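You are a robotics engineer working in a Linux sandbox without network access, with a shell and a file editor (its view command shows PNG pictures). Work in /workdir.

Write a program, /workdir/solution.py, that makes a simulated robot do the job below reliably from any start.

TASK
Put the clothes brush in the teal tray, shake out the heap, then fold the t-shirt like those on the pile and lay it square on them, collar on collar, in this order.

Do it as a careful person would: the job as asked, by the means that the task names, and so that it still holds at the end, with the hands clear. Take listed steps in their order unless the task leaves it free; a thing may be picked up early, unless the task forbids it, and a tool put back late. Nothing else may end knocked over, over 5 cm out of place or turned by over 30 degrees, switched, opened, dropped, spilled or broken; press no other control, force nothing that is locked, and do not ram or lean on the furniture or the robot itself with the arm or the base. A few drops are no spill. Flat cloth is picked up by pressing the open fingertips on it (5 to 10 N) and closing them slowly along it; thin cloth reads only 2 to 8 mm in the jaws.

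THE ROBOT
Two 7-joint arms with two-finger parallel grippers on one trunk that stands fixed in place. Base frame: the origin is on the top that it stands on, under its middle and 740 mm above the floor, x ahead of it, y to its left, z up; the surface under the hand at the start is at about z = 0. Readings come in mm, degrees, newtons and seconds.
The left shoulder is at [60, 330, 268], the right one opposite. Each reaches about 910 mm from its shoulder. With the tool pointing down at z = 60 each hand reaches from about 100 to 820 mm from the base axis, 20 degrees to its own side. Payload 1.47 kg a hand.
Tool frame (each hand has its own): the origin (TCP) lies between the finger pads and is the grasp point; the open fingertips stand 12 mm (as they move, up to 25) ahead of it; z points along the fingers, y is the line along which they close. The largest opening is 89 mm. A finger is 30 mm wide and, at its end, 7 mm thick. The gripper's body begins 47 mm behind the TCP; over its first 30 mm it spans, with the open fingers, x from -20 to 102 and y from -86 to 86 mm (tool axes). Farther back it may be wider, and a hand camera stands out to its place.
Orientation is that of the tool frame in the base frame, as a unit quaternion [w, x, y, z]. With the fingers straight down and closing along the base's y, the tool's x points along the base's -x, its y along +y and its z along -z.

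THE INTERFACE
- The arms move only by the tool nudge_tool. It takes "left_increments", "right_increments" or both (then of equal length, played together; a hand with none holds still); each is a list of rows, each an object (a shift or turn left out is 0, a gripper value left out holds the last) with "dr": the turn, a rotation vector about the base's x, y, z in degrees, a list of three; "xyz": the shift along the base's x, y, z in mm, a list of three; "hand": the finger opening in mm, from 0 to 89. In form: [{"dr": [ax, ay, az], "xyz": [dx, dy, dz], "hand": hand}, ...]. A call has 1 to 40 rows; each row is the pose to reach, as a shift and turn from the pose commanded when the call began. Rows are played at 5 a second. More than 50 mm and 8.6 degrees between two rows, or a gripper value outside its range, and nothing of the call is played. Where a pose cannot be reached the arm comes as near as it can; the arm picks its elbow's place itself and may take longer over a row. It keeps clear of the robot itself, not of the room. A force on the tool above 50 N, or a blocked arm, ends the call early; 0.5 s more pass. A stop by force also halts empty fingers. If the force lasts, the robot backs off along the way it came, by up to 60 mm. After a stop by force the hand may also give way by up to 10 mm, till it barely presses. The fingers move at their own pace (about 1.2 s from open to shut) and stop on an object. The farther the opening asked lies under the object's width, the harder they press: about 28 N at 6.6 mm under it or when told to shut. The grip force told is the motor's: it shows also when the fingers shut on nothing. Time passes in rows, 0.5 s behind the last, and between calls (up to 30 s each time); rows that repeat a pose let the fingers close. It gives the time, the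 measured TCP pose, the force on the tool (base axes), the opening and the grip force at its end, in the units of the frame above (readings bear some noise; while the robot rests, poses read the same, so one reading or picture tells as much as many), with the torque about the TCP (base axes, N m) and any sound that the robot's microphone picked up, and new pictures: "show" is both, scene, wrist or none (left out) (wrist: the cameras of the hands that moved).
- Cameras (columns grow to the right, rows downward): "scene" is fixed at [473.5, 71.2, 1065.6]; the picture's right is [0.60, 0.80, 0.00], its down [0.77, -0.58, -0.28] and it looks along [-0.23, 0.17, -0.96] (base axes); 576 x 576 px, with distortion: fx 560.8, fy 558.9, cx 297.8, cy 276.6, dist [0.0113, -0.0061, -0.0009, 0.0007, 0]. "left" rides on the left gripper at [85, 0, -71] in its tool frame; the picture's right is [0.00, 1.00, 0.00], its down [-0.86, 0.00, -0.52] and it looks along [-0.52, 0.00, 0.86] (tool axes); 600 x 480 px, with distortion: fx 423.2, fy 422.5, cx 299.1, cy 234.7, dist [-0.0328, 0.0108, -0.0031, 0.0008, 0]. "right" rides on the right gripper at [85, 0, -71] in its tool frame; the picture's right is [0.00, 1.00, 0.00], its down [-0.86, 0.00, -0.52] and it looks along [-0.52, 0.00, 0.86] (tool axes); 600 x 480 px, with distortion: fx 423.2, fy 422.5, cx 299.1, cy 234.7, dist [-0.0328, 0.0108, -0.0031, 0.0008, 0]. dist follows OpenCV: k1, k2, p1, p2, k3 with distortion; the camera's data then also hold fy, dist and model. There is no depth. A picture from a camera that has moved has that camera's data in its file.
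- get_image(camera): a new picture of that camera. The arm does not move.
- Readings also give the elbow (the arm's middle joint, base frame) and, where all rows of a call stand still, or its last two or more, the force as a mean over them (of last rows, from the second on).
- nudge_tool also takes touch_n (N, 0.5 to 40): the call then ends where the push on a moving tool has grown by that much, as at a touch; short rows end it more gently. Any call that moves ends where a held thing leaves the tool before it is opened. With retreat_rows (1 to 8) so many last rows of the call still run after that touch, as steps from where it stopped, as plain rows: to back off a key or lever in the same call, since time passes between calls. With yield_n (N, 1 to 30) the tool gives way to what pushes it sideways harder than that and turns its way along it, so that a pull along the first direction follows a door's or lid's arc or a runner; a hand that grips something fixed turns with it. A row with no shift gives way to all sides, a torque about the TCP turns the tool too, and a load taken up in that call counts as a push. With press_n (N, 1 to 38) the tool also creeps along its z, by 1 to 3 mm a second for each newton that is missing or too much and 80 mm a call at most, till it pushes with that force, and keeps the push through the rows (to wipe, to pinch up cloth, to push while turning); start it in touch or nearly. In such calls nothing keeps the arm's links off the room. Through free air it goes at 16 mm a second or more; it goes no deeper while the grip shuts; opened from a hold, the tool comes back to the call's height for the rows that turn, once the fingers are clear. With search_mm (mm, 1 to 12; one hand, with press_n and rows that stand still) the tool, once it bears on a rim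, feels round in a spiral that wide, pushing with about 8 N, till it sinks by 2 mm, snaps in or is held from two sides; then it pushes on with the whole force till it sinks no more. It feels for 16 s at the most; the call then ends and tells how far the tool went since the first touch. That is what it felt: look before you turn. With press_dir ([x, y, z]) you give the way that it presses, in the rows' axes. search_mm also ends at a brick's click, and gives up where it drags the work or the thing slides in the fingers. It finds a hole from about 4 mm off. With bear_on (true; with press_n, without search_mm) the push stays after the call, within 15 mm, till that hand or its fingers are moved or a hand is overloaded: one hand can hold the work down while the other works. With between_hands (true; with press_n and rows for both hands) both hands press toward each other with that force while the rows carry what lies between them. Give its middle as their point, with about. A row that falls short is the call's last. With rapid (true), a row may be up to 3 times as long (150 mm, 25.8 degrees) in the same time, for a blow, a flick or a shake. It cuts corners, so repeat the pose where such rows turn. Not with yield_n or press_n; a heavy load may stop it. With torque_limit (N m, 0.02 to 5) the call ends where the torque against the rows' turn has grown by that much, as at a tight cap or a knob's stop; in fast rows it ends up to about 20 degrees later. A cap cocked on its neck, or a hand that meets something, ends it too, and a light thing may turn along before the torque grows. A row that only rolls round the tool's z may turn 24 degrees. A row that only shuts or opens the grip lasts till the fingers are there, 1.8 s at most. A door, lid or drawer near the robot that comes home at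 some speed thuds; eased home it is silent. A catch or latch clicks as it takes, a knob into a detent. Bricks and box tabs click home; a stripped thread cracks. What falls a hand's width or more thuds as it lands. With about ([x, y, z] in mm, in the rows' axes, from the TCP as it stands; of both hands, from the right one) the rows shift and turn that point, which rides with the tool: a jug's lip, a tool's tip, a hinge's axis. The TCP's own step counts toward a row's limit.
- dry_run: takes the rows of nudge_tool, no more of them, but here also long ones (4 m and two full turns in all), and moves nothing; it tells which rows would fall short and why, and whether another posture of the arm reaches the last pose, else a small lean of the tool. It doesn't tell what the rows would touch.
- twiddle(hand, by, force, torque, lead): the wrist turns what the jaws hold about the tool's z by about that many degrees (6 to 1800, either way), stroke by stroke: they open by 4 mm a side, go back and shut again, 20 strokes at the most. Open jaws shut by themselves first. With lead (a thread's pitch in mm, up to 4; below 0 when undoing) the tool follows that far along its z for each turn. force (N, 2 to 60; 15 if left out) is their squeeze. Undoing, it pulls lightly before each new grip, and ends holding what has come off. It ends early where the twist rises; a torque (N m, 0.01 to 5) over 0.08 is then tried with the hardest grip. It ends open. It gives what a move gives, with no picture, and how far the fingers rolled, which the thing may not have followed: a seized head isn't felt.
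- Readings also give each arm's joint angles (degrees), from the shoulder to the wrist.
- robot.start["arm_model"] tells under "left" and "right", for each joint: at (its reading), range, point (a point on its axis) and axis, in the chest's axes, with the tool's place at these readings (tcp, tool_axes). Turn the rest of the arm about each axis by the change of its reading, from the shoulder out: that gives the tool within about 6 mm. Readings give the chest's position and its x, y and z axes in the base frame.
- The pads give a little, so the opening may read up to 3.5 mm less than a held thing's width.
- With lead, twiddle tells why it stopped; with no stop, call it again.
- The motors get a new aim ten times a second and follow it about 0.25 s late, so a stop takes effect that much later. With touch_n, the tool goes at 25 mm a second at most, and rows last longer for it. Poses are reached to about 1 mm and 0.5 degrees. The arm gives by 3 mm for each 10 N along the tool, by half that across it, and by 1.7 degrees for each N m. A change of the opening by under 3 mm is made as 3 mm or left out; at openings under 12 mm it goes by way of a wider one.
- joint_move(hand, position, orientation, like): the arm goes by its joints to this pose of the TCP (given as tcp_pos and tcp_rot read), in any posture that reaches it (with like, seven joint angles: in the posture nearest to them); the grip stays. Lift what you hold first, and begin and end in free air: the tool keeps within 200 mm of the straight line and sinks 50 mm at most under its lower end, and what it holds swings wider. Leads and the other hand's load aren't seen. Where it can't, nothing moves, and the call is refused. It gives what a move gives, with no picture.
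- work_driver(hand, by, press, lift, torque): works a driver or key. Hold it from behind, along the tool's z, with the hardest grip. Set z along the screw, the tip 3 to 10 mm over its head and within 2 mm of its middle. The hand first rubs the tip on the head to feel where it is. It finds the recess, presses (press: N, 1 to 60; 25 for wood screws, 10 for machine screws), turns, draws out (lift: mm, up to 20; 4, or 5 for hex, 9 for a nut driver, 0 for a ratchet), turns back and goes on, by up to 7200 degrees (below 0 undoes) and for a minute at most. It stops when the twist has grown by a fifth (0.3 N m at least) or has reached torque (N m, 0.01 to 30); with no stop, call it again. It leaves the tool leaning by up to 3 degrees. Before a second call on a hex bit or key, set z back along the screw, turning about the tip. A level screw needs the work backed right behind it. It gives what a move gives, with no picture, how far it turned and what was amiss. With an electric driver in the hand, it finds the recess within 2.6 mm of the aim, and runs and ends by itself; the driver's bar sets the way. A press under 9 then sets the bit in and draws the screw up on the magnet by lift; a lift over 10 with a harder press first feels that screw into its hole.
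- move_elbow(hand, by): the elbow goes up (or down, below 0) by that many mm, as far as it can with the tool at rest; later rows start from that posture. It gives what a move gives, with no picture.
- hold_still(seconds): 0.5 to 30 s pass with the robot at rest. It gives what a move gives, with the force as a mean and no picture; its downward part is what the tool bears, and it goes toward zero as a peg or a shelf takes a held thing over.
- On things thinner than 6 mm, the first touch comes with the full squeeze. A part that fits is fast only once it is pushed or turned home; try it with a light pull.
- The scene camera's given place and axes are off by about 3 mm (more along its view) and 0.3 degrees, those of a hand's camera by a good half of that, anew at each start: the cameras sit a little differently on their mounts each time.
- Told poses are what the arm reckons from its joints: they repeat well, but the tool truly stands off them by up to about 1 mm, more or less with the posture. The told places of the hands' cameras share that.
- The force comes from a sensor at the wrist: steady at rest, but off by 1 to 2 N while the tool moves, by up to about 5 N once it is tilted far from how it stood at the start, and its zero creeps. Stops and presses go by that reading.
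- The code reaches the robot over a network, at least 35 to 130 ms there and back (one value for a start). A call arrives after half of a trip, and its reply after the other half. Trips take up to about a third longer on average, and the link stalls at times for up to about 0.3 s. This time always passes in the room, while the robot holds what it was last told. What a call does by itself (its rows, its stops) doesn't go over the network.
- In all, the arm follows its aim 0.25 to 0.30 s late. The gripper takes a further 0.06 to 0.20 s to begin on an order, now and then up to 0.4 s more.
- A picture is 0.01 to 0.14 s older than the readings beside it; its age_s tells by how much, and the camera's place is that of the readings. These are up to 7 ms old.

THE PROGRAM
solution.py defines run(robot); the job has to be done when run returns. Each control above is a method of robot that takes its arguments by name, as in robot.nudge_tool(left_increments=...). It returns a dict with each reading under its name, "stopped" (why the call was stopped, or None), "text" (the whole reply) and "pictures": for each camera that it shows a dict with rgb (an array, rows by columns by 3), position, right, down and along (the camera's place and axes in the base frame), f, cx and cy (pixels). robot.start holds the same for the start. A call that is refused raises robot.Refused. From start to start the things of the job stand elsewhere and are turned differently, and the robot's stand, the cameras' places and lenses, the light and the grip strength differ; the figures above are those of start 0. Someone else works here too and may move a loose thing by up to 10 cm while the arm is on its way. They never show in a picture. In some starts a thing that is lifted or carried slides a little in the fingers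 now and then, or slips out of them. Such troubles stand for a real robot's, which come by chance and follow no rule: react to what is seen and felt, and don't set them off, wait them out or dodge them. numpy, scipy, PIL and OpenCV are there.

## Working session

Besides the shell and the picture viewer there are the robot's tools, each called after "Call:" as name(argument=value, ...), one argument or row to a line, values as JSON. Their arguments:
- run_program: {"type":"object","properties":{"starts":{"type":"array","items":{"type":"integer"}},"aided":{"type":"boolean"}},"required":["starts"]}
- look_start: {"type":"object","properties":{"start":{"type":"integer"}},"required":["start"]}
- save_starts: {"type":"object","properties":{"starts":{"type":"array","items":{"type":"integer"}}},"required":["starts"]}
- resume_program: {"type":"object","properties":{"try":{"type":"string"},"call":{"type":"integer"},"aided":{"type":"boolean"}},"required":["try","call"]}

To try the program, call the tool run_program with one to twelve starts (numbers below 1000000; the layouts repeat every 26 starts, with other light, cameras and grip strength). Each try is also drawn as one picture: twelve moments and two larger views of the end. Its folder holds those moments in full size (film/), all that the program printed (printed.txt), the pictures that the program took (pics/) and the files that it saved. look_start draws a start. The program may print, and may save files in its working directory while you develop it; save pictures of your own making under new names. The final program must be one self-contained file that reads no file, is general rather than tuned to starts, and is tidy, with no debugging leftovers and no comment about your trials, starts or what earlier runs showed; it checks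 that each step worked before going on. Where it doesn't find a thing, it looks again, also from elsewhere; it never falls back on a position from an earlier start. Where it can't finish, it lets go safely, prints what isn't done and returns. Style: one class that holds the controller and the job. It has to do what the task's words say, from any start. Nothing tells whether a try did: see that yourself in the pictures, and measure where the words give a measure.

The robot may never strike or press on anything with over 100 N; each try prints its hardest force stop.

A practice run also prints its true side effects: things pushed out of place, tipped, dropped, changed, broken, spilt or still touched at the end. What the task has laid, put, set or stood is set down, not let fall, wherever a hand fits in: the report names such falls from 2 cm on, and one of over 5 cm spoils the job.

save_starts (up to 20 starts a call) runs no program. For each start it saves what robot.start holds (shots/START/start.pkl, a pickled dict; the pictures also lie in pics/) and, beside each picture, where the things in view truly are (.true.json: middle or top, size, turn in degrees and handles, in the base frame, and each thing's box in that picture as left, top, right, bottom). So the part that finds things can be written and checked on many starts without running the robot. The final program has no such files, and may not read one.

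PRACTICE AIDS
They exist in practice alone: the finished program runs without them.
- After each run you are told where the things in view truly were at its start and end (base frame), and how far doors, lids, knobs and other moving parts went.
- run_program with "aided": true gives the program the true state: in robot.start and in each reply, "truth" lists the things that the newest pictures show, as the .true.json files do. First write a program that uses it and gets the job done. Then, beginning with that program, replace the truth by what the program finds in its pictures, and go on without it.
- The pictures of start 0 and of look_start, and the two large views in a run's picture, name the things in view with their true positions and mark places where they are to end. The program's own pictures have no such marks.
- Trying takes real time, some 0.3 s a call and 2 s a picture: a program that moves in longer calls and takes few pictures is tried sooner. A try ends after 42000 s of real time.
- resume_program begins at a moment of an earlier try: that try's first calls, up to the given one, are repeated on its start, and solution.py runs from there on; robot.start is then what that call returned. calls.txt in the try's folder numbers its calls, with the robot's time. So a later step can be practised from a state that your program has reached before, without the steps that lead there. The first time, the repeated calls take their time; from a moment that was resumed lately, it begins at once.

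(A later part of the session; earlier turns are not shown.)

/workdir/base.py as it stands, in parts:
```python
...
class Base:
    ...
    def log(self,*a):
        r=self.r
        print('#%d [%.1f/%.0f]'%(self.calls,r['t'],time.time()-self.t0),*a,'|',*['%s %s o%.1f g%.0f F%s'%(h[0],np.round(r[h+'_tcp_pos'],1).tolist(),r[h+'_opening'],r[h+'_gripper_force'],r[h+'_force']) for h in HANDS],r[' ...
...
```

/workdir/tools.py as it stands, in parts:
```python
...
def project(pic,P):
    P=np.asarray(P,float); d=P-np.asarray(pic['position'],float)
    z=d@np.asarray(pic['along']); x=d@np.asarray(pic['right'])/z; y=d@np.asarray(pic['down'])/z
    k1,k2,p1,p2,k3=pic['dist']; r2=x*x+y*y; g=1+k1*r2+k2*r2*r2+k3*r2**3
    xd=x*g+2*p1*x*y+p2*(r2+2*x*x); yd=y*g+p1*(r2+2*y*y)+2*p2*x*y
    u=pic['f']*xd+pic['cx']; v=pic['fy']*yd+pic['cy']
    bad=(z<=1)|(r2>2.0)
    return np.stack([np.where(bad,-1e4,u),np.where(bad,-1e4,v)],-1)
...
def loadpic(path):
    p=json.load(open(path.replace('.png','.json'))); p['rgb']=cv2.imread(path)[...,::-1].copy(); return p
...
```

View /workdir/tmp/a.png

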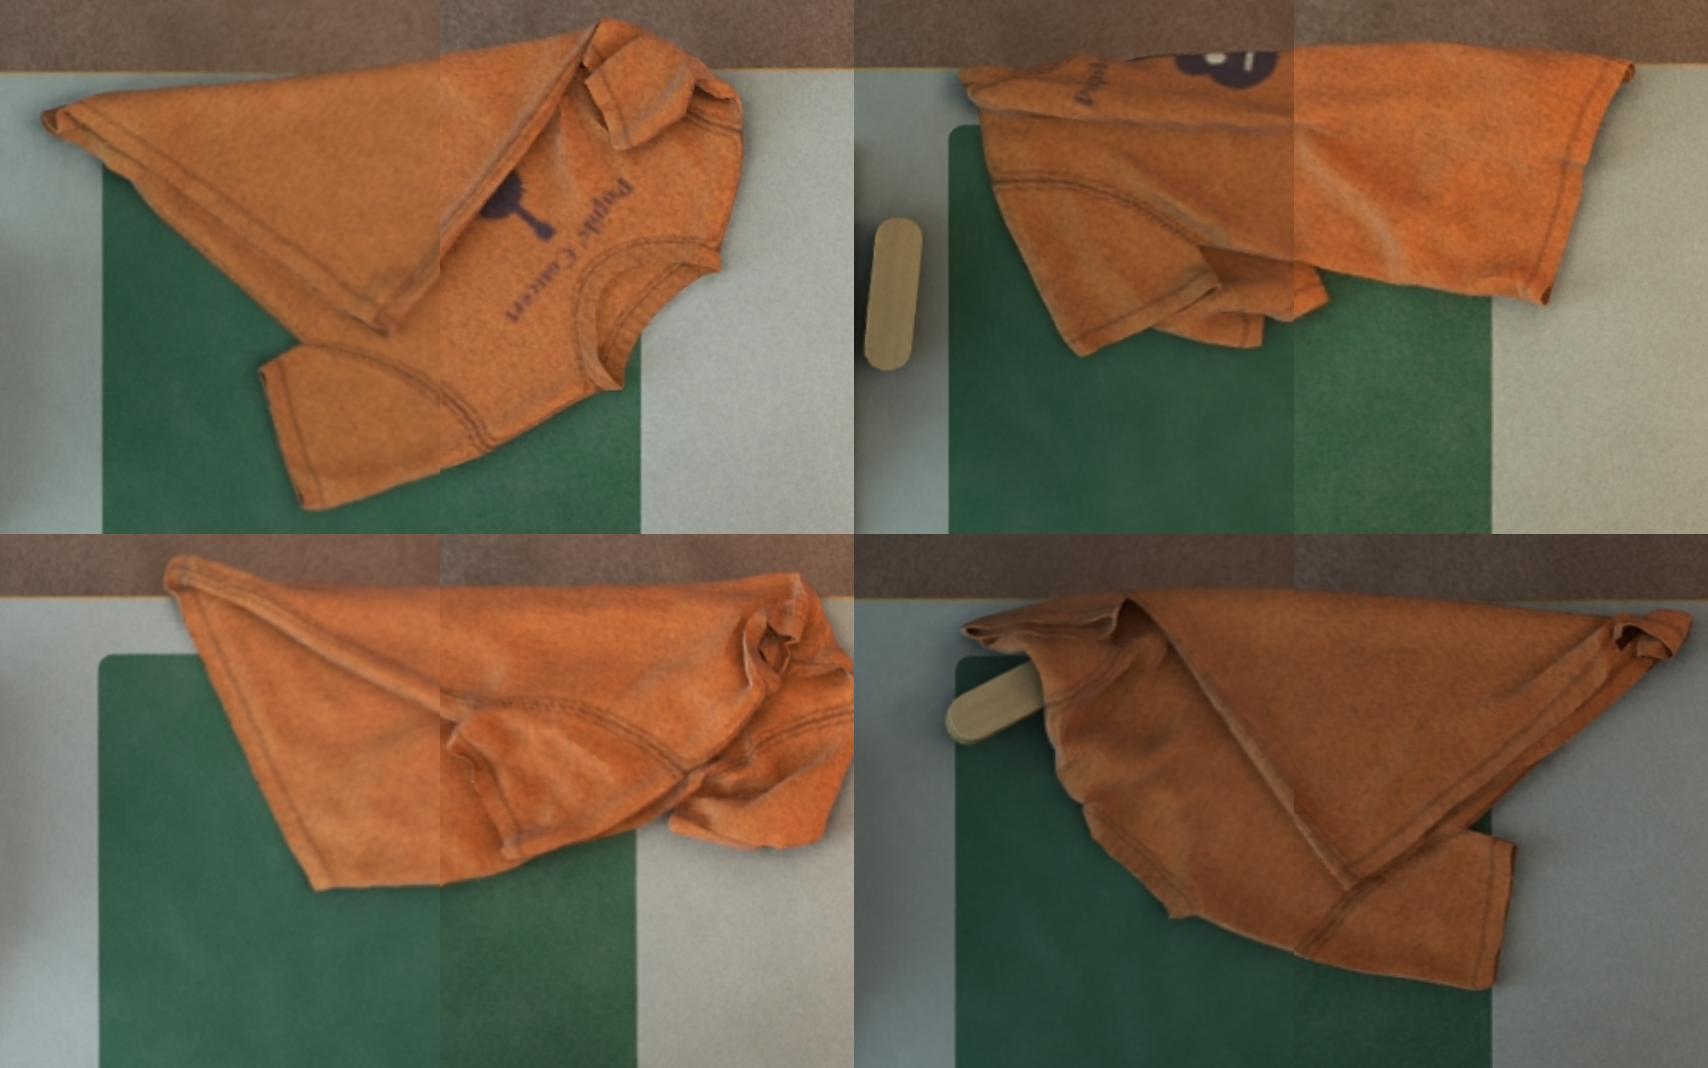

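```bash
cd /workdir; cut -c1-190 runs/006_start2/log.txt; cut -c1-330 runs/007_start3/log.txt | grep -v '^$' | head -60; ls runs/006_start2/pics
```

```text
#0 [15.7/0] 1798445682.9072335 | l [369.0, 259.8, 519.4] o88.9 g0 F[-0.4, -0.2, 0.5] r [369.9, -300.0, 519.9] o88.9 g0 F[-0.3, -0.3, 0.3] 
#2 [21.2/13] touch 40 | l [300.1, 200.0, 40.1] o45.1 g0 F[0.1, -0.1, 0.4] r [299.6, -260.7, 39.5] o44.8 g0 F[-0.2, -0.1, 0.0] 
#3 [22.0/17] touch 26 | l [300.6, 199.7, 26.6] o45.1 g0 F[-0.1, 0.0, 0.2] r [300.0, -260.1, 25.8] o44.8 g0 F[-0.2, -0.3, 0.3] 
#4 [22.9/19] touch 24 | l [300.6, 199.7, 24.2] o45.1 g0 F[-0.1, -0.2, 0.1] r [300.0, -260.4, 24.1] o44.8 g0 F[-0.1, -0.2, 0.1] 
#5 [23.7/22] touch 22 | l [300.6, 199.8, 23.3] o45.5 g0 F[-1.4, 0.3, 4.2] r [300.3, -260.1, 23.9] o44.8 g0 F[-2.0, -0.6, 6.0] 
#6 [24.7/25] touch 20 | l [300.7, 199.6, 23.2] o45.8 g2 F[-4.4, -1.0, 9.8] r [300.3, -259.7, 23.7] o45.5 g2 F[-5.8, -1.2, 14.0] 
#9 [30.8/47] 1798445730.3366706 | l [330.6, 149.8, 350.1] o45.1 g0 F[1.7, 0.9, 0.1] r [330.1, -150.6, 349.6] o44.8 g0 F[-0.1, 0.4, 0.1] 
#0 [18.1/0] 1798445849.659213 | l [369.7, 260.1, 519.4] o88.8 g0 F[0.1, 0.0, 0.1] r [370.2, -300.2, 520.0] o88.8 g0 F[-0.1, 0.1, -0.2] 
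-180 0 (140, 160) every row is in reach ['stopped', 'every row is in reach', 'pictures']
-180 0 (170, 170) every row is in reach 
-180 0 (150, 100) every row is in reach 
-180 0 (150, 50) every row is in reach 
-180 0 (250, 277) every row is in reach 
-180 15 (140, 160) every row is in reach 
-180 15 (170, 170) every row is in reach 
-180 15 (150, 100) left hand would fall short: row 1 (row 1: the arm would meet the other arm; short by 6.0 mm and 0.0 degrees; another posture of the arm reaches the last pose) 
-180 15 (150, 50) left hand would fall short: row 1 (row 1: the arm would meet the other arm; short by 57.0 mm and 3.0 degrees; another posture of the arm reaches the last pose)
right hand would fall short: row 1 (row 1: the arm would meet the other arm; short by 57.0 mm and 3.0 degrees; another posture of the arm reaches the last pose) 
-180 15 (250, 277) every row is in reach 
-90 0 (140, 160) left hand would fall short: row 1 (row 1: joint 4, 7 at its end (1 is at the shoulder); short by 13.0 mm and 5.0 degrees; another posture of the arm reaches the last pose)
right hand would fall short: row 1 (row 1: joint 4, 7 at its end (1 is at the shoulder); short by 13.0 mm and 5.0 degrees; another posture of the arm reaches the last pose) 
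-90 0 (170, 170) every row is in reach 
-90 0 (150, 100) every row is in reach 
-90 0 (150, 50) every row is in reach 
-90 0 (250, 277) every row is in reach 
-90 15 (140, 160) every row is in reach 
-90 15 (170, 170) every row is in reach 
-90 15 (150, 100) right hand would fall short: row 1 (row 1: the arm would meet the other arm; short by 5.0 mm and 2.0 degrees; another posture of the arm reaches the last pose) 
-90 15 (150, 50) left hand would fall short: row 1 (row 1: the arm would meet the other arm; short by 65.0 mm and 23.0 degrees; another posture of the arm reaches the last pose)
right hand would fall short: row 1 (row 1: the arm would meet the other arm; short by 65.0 mm and 23.0 degrees; another posture of the arm reaches the last pose) 
-90 15 (250, 277) every row is in reach 
#1 [21.3/32] 1798445882.0605662 | l [300.2, 200.2, 199.9] o44.8 g0 F[-0.2, 0.5, -0.1] r [299.5, -199.7, 199.7] o44.8 g0 F[0.0, 0.1, -0.1] 
007_left.json
007_left.png
007_right.json
007_right.png
007_scene.json
007_scene.png
017_left.json
017_left.png
017_right.json
017_right.png
017_scene.json
017_scene.png
018_left.json
018_left.png
018_right.json
018_right.png
018_scene.json
018_scene.png
```

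```bash
cd /workdir
grep -h -A0 "brush" runs/005_start{0,5}/log.txt | cut -c1-140; for s in 7 10 3; do cat runs/005_start$s/calls.txt | awk '{printf "%s:%.1f ", $1,$2-p; p=$2}'; echo; done
cat > t1.py <<'E'
from tools import *
rows={}
for s in [0,2,3,7,1,11,5,9,4,6,10]:
  T={t['name']:t for c in ('scene','left','right') for t in json.load(open(f'shots/{s}/pics/000_{c}.true.json'))['things'] if 'centre' in t}
  for c in ('left','right','scene'):
    p=loadpic(f'runs/005_start{s}/pics/001_{c}.png') if os.path.exists(f'runs/005_start{s}/pics/001_{c}.png') else loadpic(f'runs/005_start{s}/pics/002_{c}.png')
    f=np.log(cv2.GaussianBlur(p['rgb'].astype(np.float32),(0,0),2)+4)
    def at(P):
        u,v=project(p,P)
        if 3<u<f.shape[1]-3 and 3<v<(290 if c!='scene' else 570): 
            q=f[int(v),int(u)]; return [q[0]-q[1],q[1]-q[2],q.mean()]
    pts={'table':[(300,-250,0),(250,290,0),(560,720,0),(450,-230,0),(200,620,0)],'mat':[(260,0,0),(280,-100,0)],'heap':[(440,15,80)]}
    for k,n,z in (('brush','clothes brush',30),('tray','teal tray',4),('duster','yellow duster',40)):
        if n in T: pts[k]=[(*T[n]['centre'][:2],z)]
    if 'shirt board' in T:
        b=T['shirt board']['centre']; pts['board']=[(b[0]+138,b[1],9),(b[0]-138,b[1],9)]; pts['pile']=[(b[0],b[1]+65,50)]
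    for k,P in pts.items():
        for q in P:
            v=at(q)
            if v and c!='scene': rows.setdefault(k,[]).append(v)
for k,v in rows.items():
    v=np.array(v); print(k,len(v),'min',v.min(0).round(2),'med',np.median(v,0).round(2),'max',v.max(0).round(2))
E
python3 t1.py
```

```text
#3 [9.2/27] brush | l [487.4, 251.9, 36.2] o25.2 g0 F[0.1, 0.0, -0.1] r [419.9, -150.4, 359.9] o88.7 g0 F[-0.2, 0.1, 0.2] 
--
#3 [7.9/25] brush | l [531.9, 249.0, 35.8] o25.2 g0 F[0.1, 0.1, 0.1] r [420.1, -149.8, 359.6] o88.8 g0 F[-0.1, 0.1, 0.3] 
1:3.4 2:1.7 3:3.3 4:5.2 5:2.0 6:5.3 7:3.8 8:4.4 9:2.8 10:3.4 11:2.2 12:4.2 13:3.8 14:2.6 15:7.8 16:2.6 17:0.8 18:0.8 19:1.3 20:0.7 21:3.6 22:5.4 23:2.3 24:3.8 25:8.2 26:3.4 27:0.9 28:0.8 29:3.1 30:6.4 31:2.5 32:3.6 33:7.6 34:3.4 35:0.7 36:0.8 37:3.2 38:6.4 39:2.4 
1:3.6 2:1.7 3:2.8 4:5.8 5:2.4 6:3.3 7:7.8 8:4.8 9:5.5 10:2.9 11:3.4 12:2.3 13:4.7 14:5.1 15:3.2 16:3.4 17:3.2 18:0.8 19:0.8 20:0.8 21:0.9 22:3.6 23:5.3 24:1.9 25:3.7 26:4.2 27:3.5 28:0.9 29:1.0 30:3.4 31:5.6 32:1.7 33:3.6 34:8.7 35:2.8 36:1.0 37:0.8 38:3.2 39:5.6 40:1.9 
1:3.6 2:2.6 3:4.3 4:5.5 5:2.1 6:9.0 7:3.9 8:4.5 9:3.2 10:6.3 11:2.4 12:4.3 13:6.5 14:3.0 15:3.5 16:3.4 17:0.9 18:0.9 19:0.9 20:3.6 21:5.5 22:2.6 
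table 22 min [-0.13 -0.    3.94] med [-0.06  0.06  4.63] max [0.04 0.18 5.08]
brush 7 min [0.11 0.31 4.46] med [0.14 0.35 4.77] max [0.18 0.37 4.87]
tray 11 min [-0.85 -0.12  4.23] med [-0.8  -0.07  4.46] max [-0.75 -0.04  4.64]
board 10 min [-0.12  0.01  4.83] med [-0.08  0.06  5.02] max [-0.05  0.07  5.18]
pile 10 min [0.42 0.55 4.27] med [0.45 0.61 4.47] max [0.48 0.65 4.65]
mat 22 min [-0.55  0.21  3.93] med [-0.45  0.26  4.22] max [-0.33  0.34  4.54]
heap 11 min [0.46 0.4  3.97] med [0.59 0.52 4.41] max [0.66 0.69 4.78]
```

```bash
cd /workdir && cat base.py && cat tools.py && ls runs
```

```text
import numpy as np, cv2, time, os, json
from scipy.spatial.transform import Rotation as Rot
HANDS=('left','right')
SHOULDER={'left':np.array([60.,330,268]),'right':np.array([60.,-330,268])}
def tip(o): return 12+np.sqrt(55**2-((o-18)/2)**2)-42.04
def attitude(yaw,lean):
    return Rot.from_rotvec([lean[1],-lean[0],0],degrees=True)*Rot.from_euler('yz',[180,yaw],degrees=True)
def wrist_reach(h,p,lean):
    z=Rot.from_rotvec([lean[1],-lean[0],0],degrees=True).apply([0,0,-1.]); w=p-247*z-SHOULDER[h]
    a=w@z; return np.hypot(a,np.linalg.norm(w-a*z)-76)
def reach_lean(h,p,limit=615):
    out=(p-SHOULDER[h])[:2]; out/=np.linalg.norm(out)
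    for t in range(0,110,2):
        if wrist_reach(h,p,out*t)<limit: break
    return out*t
def project(pic,P):
    d=np.asarray(P,float)-np.asarray(pic['position'],float)
    z=d@np.asarray(pic['along']); x=d@np.asarray(pic['right'])/z; y=d@np.asarray(pic['down'])/z
    k1,k2,p1,p2,k3=pic['dist']; r2=x*x+y*y; g=1+k1*r2+k2*r2*r2+k3*r2**3
    xd=x*g+2*p1*x*y+p2*(r2+2*x*x); yd=y*g+p1*(r2+2*y*y)+2*p2*x*y
    bad=(z<=1)|(r2>2.0)
    return np.stack([np.where(bad,-1e4,pic['f']*xd+pic['cx']),np.where(bad,-1e4,pic['fy']*yd+pic['cy'])],-1)
GX,GY=np.meshgrid(np.arange(598,80,-2.),np.arange(300,-378,-2.),indexing='ij')
def cloth_map(pics,z=8):
    M=np.zeros(GX.shape,np.uint8)
    for pic in pics:
        uv=project(pic,np.stack([GX,GY,np.full_like(GX,z)],-1)).astype(np.float32)
        im=cv2.remap(pic['rgb'],uv[...,0],uv[...,1],cv2.INTER_LINEAR); f=cv2.GaussianBlur(im.astype(np.float32),(0,0),1)
        M|=(((f[...,0]-f[...,1])/(f[...,0]+f[...,1]+10)>0.15)).astype(np.uint8)
    M=cv2.morphologyEx(M,cv2.MORPH_OPEN,np.ones((3,3),np.uint8))
    n,lab,st,_=cv2.connectedComponentsWithStats(M)
    return (lab==1+np.argmax(st[1:,4])) if n>1 else M>0
def thing(r,name):
    c=[t for t in r.get('truth',[]) if t['name']==name and 'centre' in t]; return c[0] if c else None
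class Base:
    def __init__(self, robot):
        self.robot=robot; self.r=robot.start; self.t0=time.time(); self.f=open('log.txt','w'); self.calls=0; self.shirt=None
        self.aim={h:np.r_[self.pos(h),0,0,0] for h in HANDS}
        self.sent={}
        for h in HANDS:
            d=self.pos(h)-SHOULDER[h]; self.aim[h][3]=np.degrees(np.arctan2(d[1],d[0]))-180; self.resync(h)
    def pos(self,h): return np.array(self.r[h+'_tcp_pos'],float)
    def rot(self,h):
        w,x,y,z=self.r[h+'_tcp_rot']; return Rot.from_quat([x,y,z,w])
    def log(self,*a):
        r=self.r
        print('#%d [%.1f/%.0f]'%(self.calls,r['t'],time.time()-self.t0),*a,'|',*['%s %s o%.1f g%.0f F%s'%(h[0],np.round(r[h+'_tcp_pos'],1).tolist(),r[h+'_opening'],r[h+'_gripper_force'],r[h+'_force']) for h in HANDS],r['stopped'] or '',file=self.f,flush=True)
    def call(self,name,**kw):
        r=getattr(self.robot,name)(**kw); self.calls+=1
        with open('text.txt','a') as f: print('#',self.calls,name,'\n',r['text'],file=f)
        t=thing(r,'orange t-shirt')
        if t: self.shirt=t; print('   truth',self.calls,t['own_corners'],t['neck'],t['lies_open'],t['top_z'],file=self.f,flush=True)
        return r
    def resync(self,h):
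        R=self.rot(h); z=R.apply([0,0,1.]); n=np.hypot(z[0],z[1]); lean=z[:2]/max(n,1e-9)*np.degrees(np.arctan2(n,-z[2]))
        x=(Rot.from_rotvec([lean[1],-lean[0],0],degrees=True).inv()*R).apply([-1.,0,0]); yaw=np.degrees(np.arctan2(x[1],x[0]))
        yaw+=360*np.round((self.aim[h][3]-yaw)/360); self.aim[h]=np.r_[self.pos(h),yaw,lean]; self.sent[h]=(self.pos(h),R)
    def go(self,*legs,**kw):
        """leg: dict(left=dict(p=,z=,yaw=,lean=,o=), right=..., step=, turn=, n=, hold=)"""
        hands=[h for h in HANDS if any(h in l for l in legs)]; cur={h:self.aim[h].copy() for h in hands}; tr={h:[] for h in hands}
        for l in legs:
            n=l.get('n',1); goal={}
            for h in hands:
                g=l.get(h,{}); e=cur[h].copy()
                if 'p' in g: e[:len(g['p'])]=g['p']
                if 'z' in g: e[2]=g['z']
                if 'yaw' in g: e[3]=g['yaw']
                if 'p' in g or 'z' in g or 'lean' in g: e[4:]=g['lean'] if 'lean' in g else reach_lean(h,e[:3])
                goal[h]=e; d=e-cur[h]
                n=max(n,int(np.ceil(np.linalg.norm(d[:3])/l.get('step',48))),int(np.ceil(np.hypot(abs(d[3])+0.35*np.hypot(*d[4:])*(abs(d[3])>5),np.hypot(*d[4:]))/l.get('turn',20 if kw.get('rapid') else 8))))
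            for h in hands:
                for i in range(1,n+1): tr[h].append((cur[h]+(goal[h]-cur[h])*i/n,l.get(h,{}).get('o') if i==1 else None))
                tr[h]+=[(goal[h],None)]*l.get('hold',0); cur[h]=goal[h]
        n=len(tr[hands[0]]); ok=True
        for a in range(0,n,40):
            args=dict(kw)
            if a+40<n: args.pop('show',None)
            for h in hands:
                p0,R0=self.sent[h]; rows=[]
                for e,o in tr[h][a:a+40]:
                    R=attitude(e[3],e[4:]); row={'xyz':(e[:3]-p0).tolist(),'dr':(R*R0.inv()).as_rotvec(degrees=True).tolist()}
                    if o is not None: row['hand']=float(o)
                    rows.append(row)
                args[h+'_increments']=rows; self.aim[h]=e.copy(); self.sent[h]=(e[:3].copy(),R)
            self.r=self.call('nudge_tool',**args)
            for h in hands:
                off=np.linalg.norm(self.pos(h)-self.aim[h][:3])>8 or np.degrees((self.rot(h)*self.sent[h][1].inv()).magnitude())>4
                if off or self.r['stopped'] or 'press_n' in kw:
                    if off and 'press_n' not in kw and 'touch_n' not in kw: self.log('SHORT',h,self.aim[h].round(0)); ok=False
                    self.resync(h)
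            if not ok or self.r['stopped']: return False
        return True
    def pic(self,c):
        return self.call('get_image',camera=c)['pictures'][c]
import cv2, numpy as np, glob, json, pickle
def montage(ims, cols, out, size=None, labels=None):
    r=[]
    for i,im in enumerate(ims):
        if isinstance(im,str): im=cv2.imread(im)
        if size: im=cv2.resize(im,size,interpolation=cv2.INTER_AREA)
        im=im.copy()
        if im.ndim==2: im=cv2.cvtColor(im,cv2.COLOR_GRAY2BGR)
        if labels: cv2.putText(im,str(labels[i]),(4,18),0,0.6,(0,255,255),2)
        r.append(im)
    h=max(i.shape[0] for i in r); w=max(i.shape[1] for i in r)
    rows=(len(r)+cols-1)//cols
    M=np.zeros((rows*h,cols*w,3),np.uint8)
    for i,im in enumerate(r):
        M[i//cols*h:i//cols*h+im.shape[0], i%cols*w:i%cols*w+im.shape[1]]=im
    cv2.imwrite(out,M)
def project(pic,P):
    P=np.asarray(P,float); d=P-np.asarray(pic['position'],float)
    z=d@np.asarray(pic['along']); x=d@np.asarray(pic['right'])/z; y=d@np.asarray(pic['down'])/z
    k1,k2,p1,p2,k3=pic['dist']; r2=x*x+y*y; g=1+k1*r2+k2*r2*r2+k3*r2**3
    xd=x*g+2*p1*x*y+p2*(r2+2*x*x); yd=y*g+p1*(r2+2*y*y)+2*p2*x*y
    u=pic['f']*xd+pic['cx']; v=pic['fy']*yd+pic['cy']
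    bad=(z<=1)|(r2>2.0)
    return np.stack([np.where(bad,-1e4,u),np.where(bad,-1e4,v)],-1)
def ortho(pic,z=0,x0=700,x1=-200,y0=900,y1=-500,s=2.0,grid=True):
    xs=np.arange(x0,x1,-s); ys=np.arange(y0,y1,-s)
    X,Y=np.meshgrid(xs,ys,indexing='ij')
    uv=project(pic,np.stack([X,Y,np.full_like(X,z)],-1)).astype(np.float32)
    im=cv2.remap(np.ascontiguousarray(pic['rgb'][...,::-1]),uv[...,0],uv[...,1],cv2.INTER_LINEAR)
    if grid:
        for x in range(int(np.ceil(x1/100))*100,int(x0)+1,100):
            r=int((x0-x)/s); im[min(r,len(im)-1),::4]=255; cv2.putText(im,str(x),(0,r),0,0.4,(0,255,255),1)
        for y in range(int(np.ceil(y1/100))*100,int(y0)+1,100):
            c=int((y0-y)/s); im[::4,min(c,im.shape[1]-1)]=255; cv2.putText(im,str(y),(c,10),0,0.4,(0,255,255),1)
    return im
def loadpic(path):
    p=json.load(open(path.replace('.png','.json'))); p['rgb']=cv2.imread(path)[...,::-1].copy(); return p
import os
def fused(run,idx,s=2.0,x0=680,x1=40,y0=380,y1=-440,z=5):
    """ortho of wrist pictures with this index: left half from left cam, right half from right"""
    ims={c:ortho(loadpic(f'{run}/pics/{idx:03d}_{c}.png'),z,x0,x1,y0,y1,s,False) for c in ('left','right') if os.path.exists(f'{run}/pics/{idx:03d}_{c}.png')}
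    a=ims['left']; k=int((y0+20)/s); a[:,k:]=ims['right'][:,k:]; return a
def looks(run):
    out=[]
    for f in sorted(glob.glob(run+'/pics/*_left.json')):
        p=json.load(open(f))['position']
        if abs(p[2]-585)<25 and abs(p[1]-345)<20 and abs(p[0]-370)<22: out.append(int(os.path.basename(f)[:3]))
    return out
003_start2
004_start0
004_start2
004_start3
004_start7
005_start0
005_start1
005_start10
005_start11
005_start13
005_start2
005_start3
005_start4
005_start5
005_start6
005_start7
005_start9
006_start2
007_start3
```

```bash
cd /workdir && cat exp005.py && cat fake.py && cat tf.py && cat kin.py
```

```text
YAW={'left':-90,'right':-270}
def unit(v): v=np.array(v,float); return v/np.linalg.norm(v)
def yaw_for(h,d):
    y=np.degrees(np.arctan2(d[1],d[0]))-90; c={'left':-125,'right':-235}[h]
    return (y-c+90)%180-90+c
def brush(j):
    b=thing(j.robot.start,'clothes brush')
    j.go(dict(left=dict(p=(420,520,450),yaw=-180),right=dict(p=(420,-150,420),yaw=-270),step=100),rapid=True,show='both')
    t=thing(j.r,'teal tray') or thing(j.robot.start,'teal tray'); c=b['centre']; d=t['centre']
    j.go(dict(left=dict(p=(c[0],c[1],150),yaw=b['yaw']-270,o=70),right=dict(p=(420,-150,360)),step=100),rapid=True,show='wrist')
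    b=thing(j.r,'clothes brush') or b; c=b['centre']
    j.go(dict(left=dict(p=(c[0],c[1],110),yaw=b['yaw']-270)),dict(left=dict(z=36),step=25),dict(left=dict(o=25)))
    j.log('brush')
    j.go(dict(left=dict(z=150)),dict(left=dict(p=(d[0],d[1],150),yaw=t['yaw']-270)),dict(left=dict(z=60),step=30),dict(left=dict(z=41),step=10),dict(left=dict(o=46)),dict(left=dict(z=200)))
    j.log('tray')
def pinch(j,grips,press,o=45):
    """grips: hand -> (point, closing direction)"""
    j.go({**{h:dict(p=(*p,130),yaw=yaw_for(h,d),o=o) for h,(p,d) in grips.items()},'step':90},{**{h:dict(z=60) for h in grips},'step':36},{**{h:dict(z=tip(o)+4) for h in grips},'step':16},{**{h:dict(z=tip(o)+1) for h in grips}},rapid=True,show='wrist'); j.log('down')
    if press:
        j.go(*[{h:dict(o=v) for h in grips} for v in (None,None,None,o-9,o-18,o-27,0)],press_n=7,show='wrist')
    else:
        z={h:j.aim[h][2]+np.clip(0.3*(j.r[h+'_force'][2]-5),-2,6) for h in grips}
        j.go({h:dict(z=z[h]) for h in grips},{h:dict(o=0) for h in grips},show='wrist')
    j.log('closed')
def tail(j,h,sgn):
    m=cloth_map([j.r['pictures'][h]])
    s=np.where(m,sgn*GY,-1e4); i=np.unravel_index(s.argmax(),s.shape); p=np.array([GX[i],GY[i]])
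    near=m&(np.hypot(GX-p[0],GY-p[1])<50); d=unit(np.array([GX[near].mean(),GY[near].mean()])-p)
    j.log('tail',p,d.round(2)); return p,d
def look(j):
    j.go(dict(left=dict(p=(370,260,520),yaw=-90,o=89),right=dict(p=(370,-300,520),yaw=-270,o=89),step=100),rapid=True,show='both'); j.log('look')
def spread(j,d,z,x=400):
    def at(d,x=x,z=z): return dict(left=dict(p=(x,-30+d/2,z),yaw=-90),right=dict(p=(x,-30-d/2,z),yaw=-270))
    j.go({**{h:dict(z=max(j.aim[h][2],150)) for h in HANDS},'step':45},{**at(d-10),'step':70},rapid=True); j.log('up',d)
    f0=j.r['right_force'][1]-j.r['left_force'][1]
    for k in range(8):
        d+=25
        if d>680: d-=25; break
        j.go(at(d)); f=(j.r['right_force'][1]-j.r['left_force'][1]-f0)/2; j.log('stretch',round(d),round(f,1))
        if f>2.5: break
    d-=10
    j.go({**at(d,x+70,z+20),'n':1},{**at(d,x-50,z-20),'n':1,'step':140,'hold':1},{**at(d,x+70,z+20),'step':140,'hold':1},{**at(d,x-50,z-20),'step':140,'hold':1},{**at(d,x-100,z),'hold':3},rapid=True,show='both'); j.log('shaken')
    return d,at
def lay(j,d,at,L):
    j.go(at(d,270,L+20),at(d,420,L*0.6),at(d,540,130),{**at(d,585,32),'step':35},{h:dict(o=50) for h in HANDS},{h:dict(z=130) for h in HANDS}); j.log('laid')
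def run(robot):
    import traceback
    j=Base(robot)
    try: job(j)
    except Exception: traceback.print_exc(file=j.f); j.f.flush(); print('exception')
def job(j):
    S=[0,2,3,7,1,11,5,9,4,13,6,10]; k=S.index(int(os.getcwd().split('start')[-1])); k=(k+k//4*0)
    across=(k+k//4)%2; press=(k//2+k//4)%2; edge=k>=8; j.log('across',across,'press',press,'edge',edge)
    brush(j); look(j); sh=j.shirt; c=sh['centre']
    if edge:
        p,d=tail(j,'left',1); pinch(j,{'right':(p+15*d,d)},press)
    else:
        z=85 if k<4 else 70
        j.go(dict(right=dict(p=(c[0],c[1],200),o=50),left=dict(p=(370,330,420))),dict(right=dict(z=z),step=30),dict(right=dict(o=0)),show='wrist'); j.log('grab')
        if j.r['right_opening']<1.5:
            j.go(dict(right=dict(o=50)),dict(right=dict(z=z-25)),dict(right=dict(o=0)),show='wrist'); j.log('grab2')
    for h,o,s in (('right','left',-1),('left','right',1)):
        L=520 if s<0 else 620
        j.go({h:dict(z=max(j.aim[h][2],200)),o:dict(o=89)},{h:dict(p=(390,-s*60,L+60)),o:dict(p=(370,-s*430,400),yaw=YAW[o]),'step':70},*[{h:dict(z=L+60+dz),'step':140,'hold':0} for dz in (-90,0,-90,0)],{h:{},'hold':2},rapid=True,show='both'); j.log('hang')
        j.go({h:dict(p=(390,-s*130-30,L))},{h:dict(p=(390,s*80-30,L*0.6),yaw=YAW[h])},{h:dict(p=(390,s*300-30,L*0.35)),o:dict(p=(370,-s*230-30,420))},show='both'); j.log('tail laid')
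        p,d=tail(j,o,-s); span=np.linalg.norm(np.r_[p+15*d,20]-j.aim[h][:3])
        pinch(j,{o:(p+15*d,np.array([-d[1],d[0]]) if across else d)},press)
        if s<0:
            j.go({o:dict(z=200),h:dict(o=60)}); j.log('swap')
    d,at=spread(j,span,520); lay(j,d,at,380); look(j)
    for rnd in range(2):
        C=np.array(j.shirt['own_corners'])[:,:2]; N=np.array(j.shirt['neck'])[:2]; ctr=np.array(j.shirt['centre'])[:2]
        a,b=sorted(C[2:],key=lambda p:-p[1]); n=unit([-(a-b)[1],(a-b)[0]]); n=n*np.sign(n@(ctr-(a+b)/2))
        if rnd==0: pts=[q+unit(ctr-q)*15 for q in (a,b)]
        else: pts=[N+(q-N)*0.55+n*8 for q in (a,b)]
        j.log('targets',np.round(pts).tolist())
        if np.linalg.norm(pts[0]-pts[1])<150 or min(p[0] for p in pts)<130: return
        pinch(j,{h:(p,n) for h,p in zip(HANDS,pts)},press)
        d,at=spread(j,np.linalg.norm(pts[0]-pts[1]),560); lay(j,d,at,470); look(j)
"""kinematic stand-in for the robot: checks rows, reach and arm gaps (development only)"""
import numpy as np, pickle, json
from scipy.spatial.transform import Rotation as Rot
from kin import Arm, gap
class Fake:
    class Refused(Exception): pass
    def __init__(s,n=0,verbose=True):
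        s.start=pickle.load(open(f'/workdir/shots/{n}/start.pkl','rb')); s.start['truth']=sum([json.load(open(f'/workdir/shots/{n}/pics/000_{c}.true.json'))['things'] for c in ('scene','left','right')],[])
        s.arm={h:Arm(s.start['arm_model'][h]) for h in ('left','right')}; s.t=0; s.o={h:89. for h in s.arm}; s.n=0; s.verbose=verbose
        s.cmd={h:(np.array(s.start[h+'_tcp_pos']),np.diag([-1.,1,-1])) for h in s.arm}; s.now=dict(s.cmd)
        for h in s.arm: s.arm[h].ik(*s.cmd[h])
    def picture(s,c): return s.start['pictures']['scene']
    def step(s,dt): pass
    def reply(s,cams=()):
        r=dict(s.start); r['t']=s.t; r['pictures']={c:s.picture(c) for c in cams}; r['text']=''
        for h in s.arm:
            p,R=s.now[h]; x,y,z,w=Rot.from_matrix(R).as_quat(); r[h+'_tcp_pos']=p.tolist(); r[h+'_tcp_rot']=[w,x,y,z]; r[h+'_opening']=max(s.o[h],3.5); r[h+'_joint angles']=np.degrees(s.arm[h].q).tolist()
        return r
    def get_image(s,camera): s.t+=.1; s.n+=1; return s.reply([camera])
    def hold_still(s,seconds): s.t+=seconds; s.n+=1; return s.reply()
    def nudge_tool(s,left_increments=None,right_increments=None,show=None,rapid=False,**kw):
        rows={h:r for h,r in (('left',left_increments),('right',right_increments)) if r}; s.n+=1; json.dumps(rows)
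        n=len(next(iter(rows.values()))); assert 1<=n<=40 and all(len(r)==n for r in rows.values()); c0=dict(s.cmd); k=3 if rapid else 1; g=1e9
        for i in range(n):
            dt=.2; short=False
            for h,r in rows.items():
                p=c0[h][0]+r[i].get('xyz',[0,0,0]); R=Rot.from_rotvec(r[i].get('dr',[0,0,0]),degrees=True).as_matrix()@c0[h][1]
                d=np.linalg.norm(p-s.cmd[h][0]); a=np.degrees(Rot.from_matrix(R@s.cmd[h][1].T).magnitude())
                assert d<=50*k and a<=8.6*k,(s.n,i,h,d,a)
                s.cmd[h]=(p,R); x,M,e,ea=s.arm[h].ik(p,R); s.now[h]=(x,M)
                if 'hand' in r[i]:
                    assert 0<=r[i]['hand']<=89
                    if d<.01 and a<.01: dt=max(dt,1.8 if r[i]['hand']==0 else .4+abs(r[i]['hand']-s.o[h])/74)
                    s.o[h]=r[i]['hand']
                if e>3 or ea>2: print('  call',s.n,'row',i,h,'SHORT',p.round(),round(e),round(ea),np.degrees(s.arm[h].q).round()); short=True; s.cmd[h]=(x,M)
            g=min(g,gap(s.arm['left'],s.arm['right'])); s.t+=dt; s.step(dt)
            if short: break
        if g<15 and s.verbose: print('  call',s.n,'arm gap',round(g))
        s.t+=.6; s.step(.6)
        return s.reply({None:[],'none':[],'both':['scene',*rows],'scene':['scene'],'wrist':list(rows)}[show])
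import sys,os,runpy; sys.path.insert(0,'/workdir')
from fake import Fake
n=int(sys.argv[1]); d=f'/workdir/tmp/fake_start{n}'; os.makedirs(d,exist_ok=True); os.chdir(d)
f=Fake(n); 
for t in f.start['truth']:
    if t['name']=='orange t-shirt': t['own_corners']=[[150,140,0],[150,-200,0],[520,230,0],[520,-280,0]]; t['neck']=[590,-30,0]; t['centre']=[400,-30,0]
runpy.run_path('/workdir/solution.py')['run'](f); print(open('log.txt').read()[-int(sys.argv[2]):]); print('robot time',f.t)
"""offline arm model (development only)"""
import numpy as np, pickle
from scipy.spatial.transform import Rotation as Rot
def rv(a,t):
    K=np.array([[0,-a[2],a[1]],[a[2],0,-a[0]],[-a[1],a[0],0]]); return np.eye(3)+np.sin(t)*K+(1-np.cos(t))*K@K
class Arm:
    def __init__(s,m):
        s.at=np.radians(m['at']); s.lo,s.hi=np.radians(m['range']).T; s.P=np.array(m['point'])+[0,0,268]
        s.A=np.array(m['axis']); s.A/=np.linalg.norm(s.A,axis=1)[:,None]; s.tcp=np.array(m['tcp'])+[0,0,268]; s.R0=Rot.from_matrix(np.array(m['tool_axes']).T).as_matrix(); s.q=s.at.copy()
    def fk(s,q):
        R=np.eye(3); t=np.zeros(3); ps=[];ax=[]
        for i in range(7):
            ps.append(R@s.P[i]+t); ax.append(R@s.A[i]); M=rv(s.A[i],q[i]-s.at[i]); t=t+R@(s.P[i]-M@s.P[i]); R=R@M
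        return R@s.tcp+t,R@s.R0,np.array(ps),np.array(ax)
    def ik(s,p,R,it=30):
        q=s.q.copy()
        for k in range(it):
            x,M,ps,ax=s.fk(q); e=np.r_[p-x,200*Rot.from_matrix(R@M.T).as_rotvec()]
            if np.linalg.norm(e)<0.3 and k>1: break
            J=np.r_[np.cross(ax,x-ps).T,200*ax.T]; Ji=J.T@np.linalg.inv(J@J.T+25*np.eye(6))
            n=np.zeros(7); n[2]=-0.3*q[2]
            dq=Ji@e+(np.eye(7)-Ji@J)@n*(k<4); dq*=min(1,0.3/(np.abs(dq).max()+1e-9)); q=np.clip(q+dq,s.lo,s.hi)
        s.q=q; x,M,ps,ax=s.fk(q); s.pts=np.r_[ps[[1,3,5,6]],[x-47*M[:,2]],[x]]; s.cam=x+M@[85,0,-71]
        return x,M,np.linalg.norm(p-x),np.degrees(Rot.from_matrix(R@M.T).magnitude())
def gap(a,b):
    def smp(arm):
        P=[];r=[]
        for i,rad in enumerate([65,55,50,50,22]):
            for t in np.linspace(0,1,7): P.append(arm.pts[i]*(1-t)+arm.pts[i+1]*t); r.append(rad)
        P.append(arm.cam); r.append(25); return np.array(P),np.array(r)
    A,ra=smp(a);B,rb=smp(b); return (np.linalg.norm(A[:,None]-B[None],axis=2)-ra[:,None]-rb[None]).min()
```

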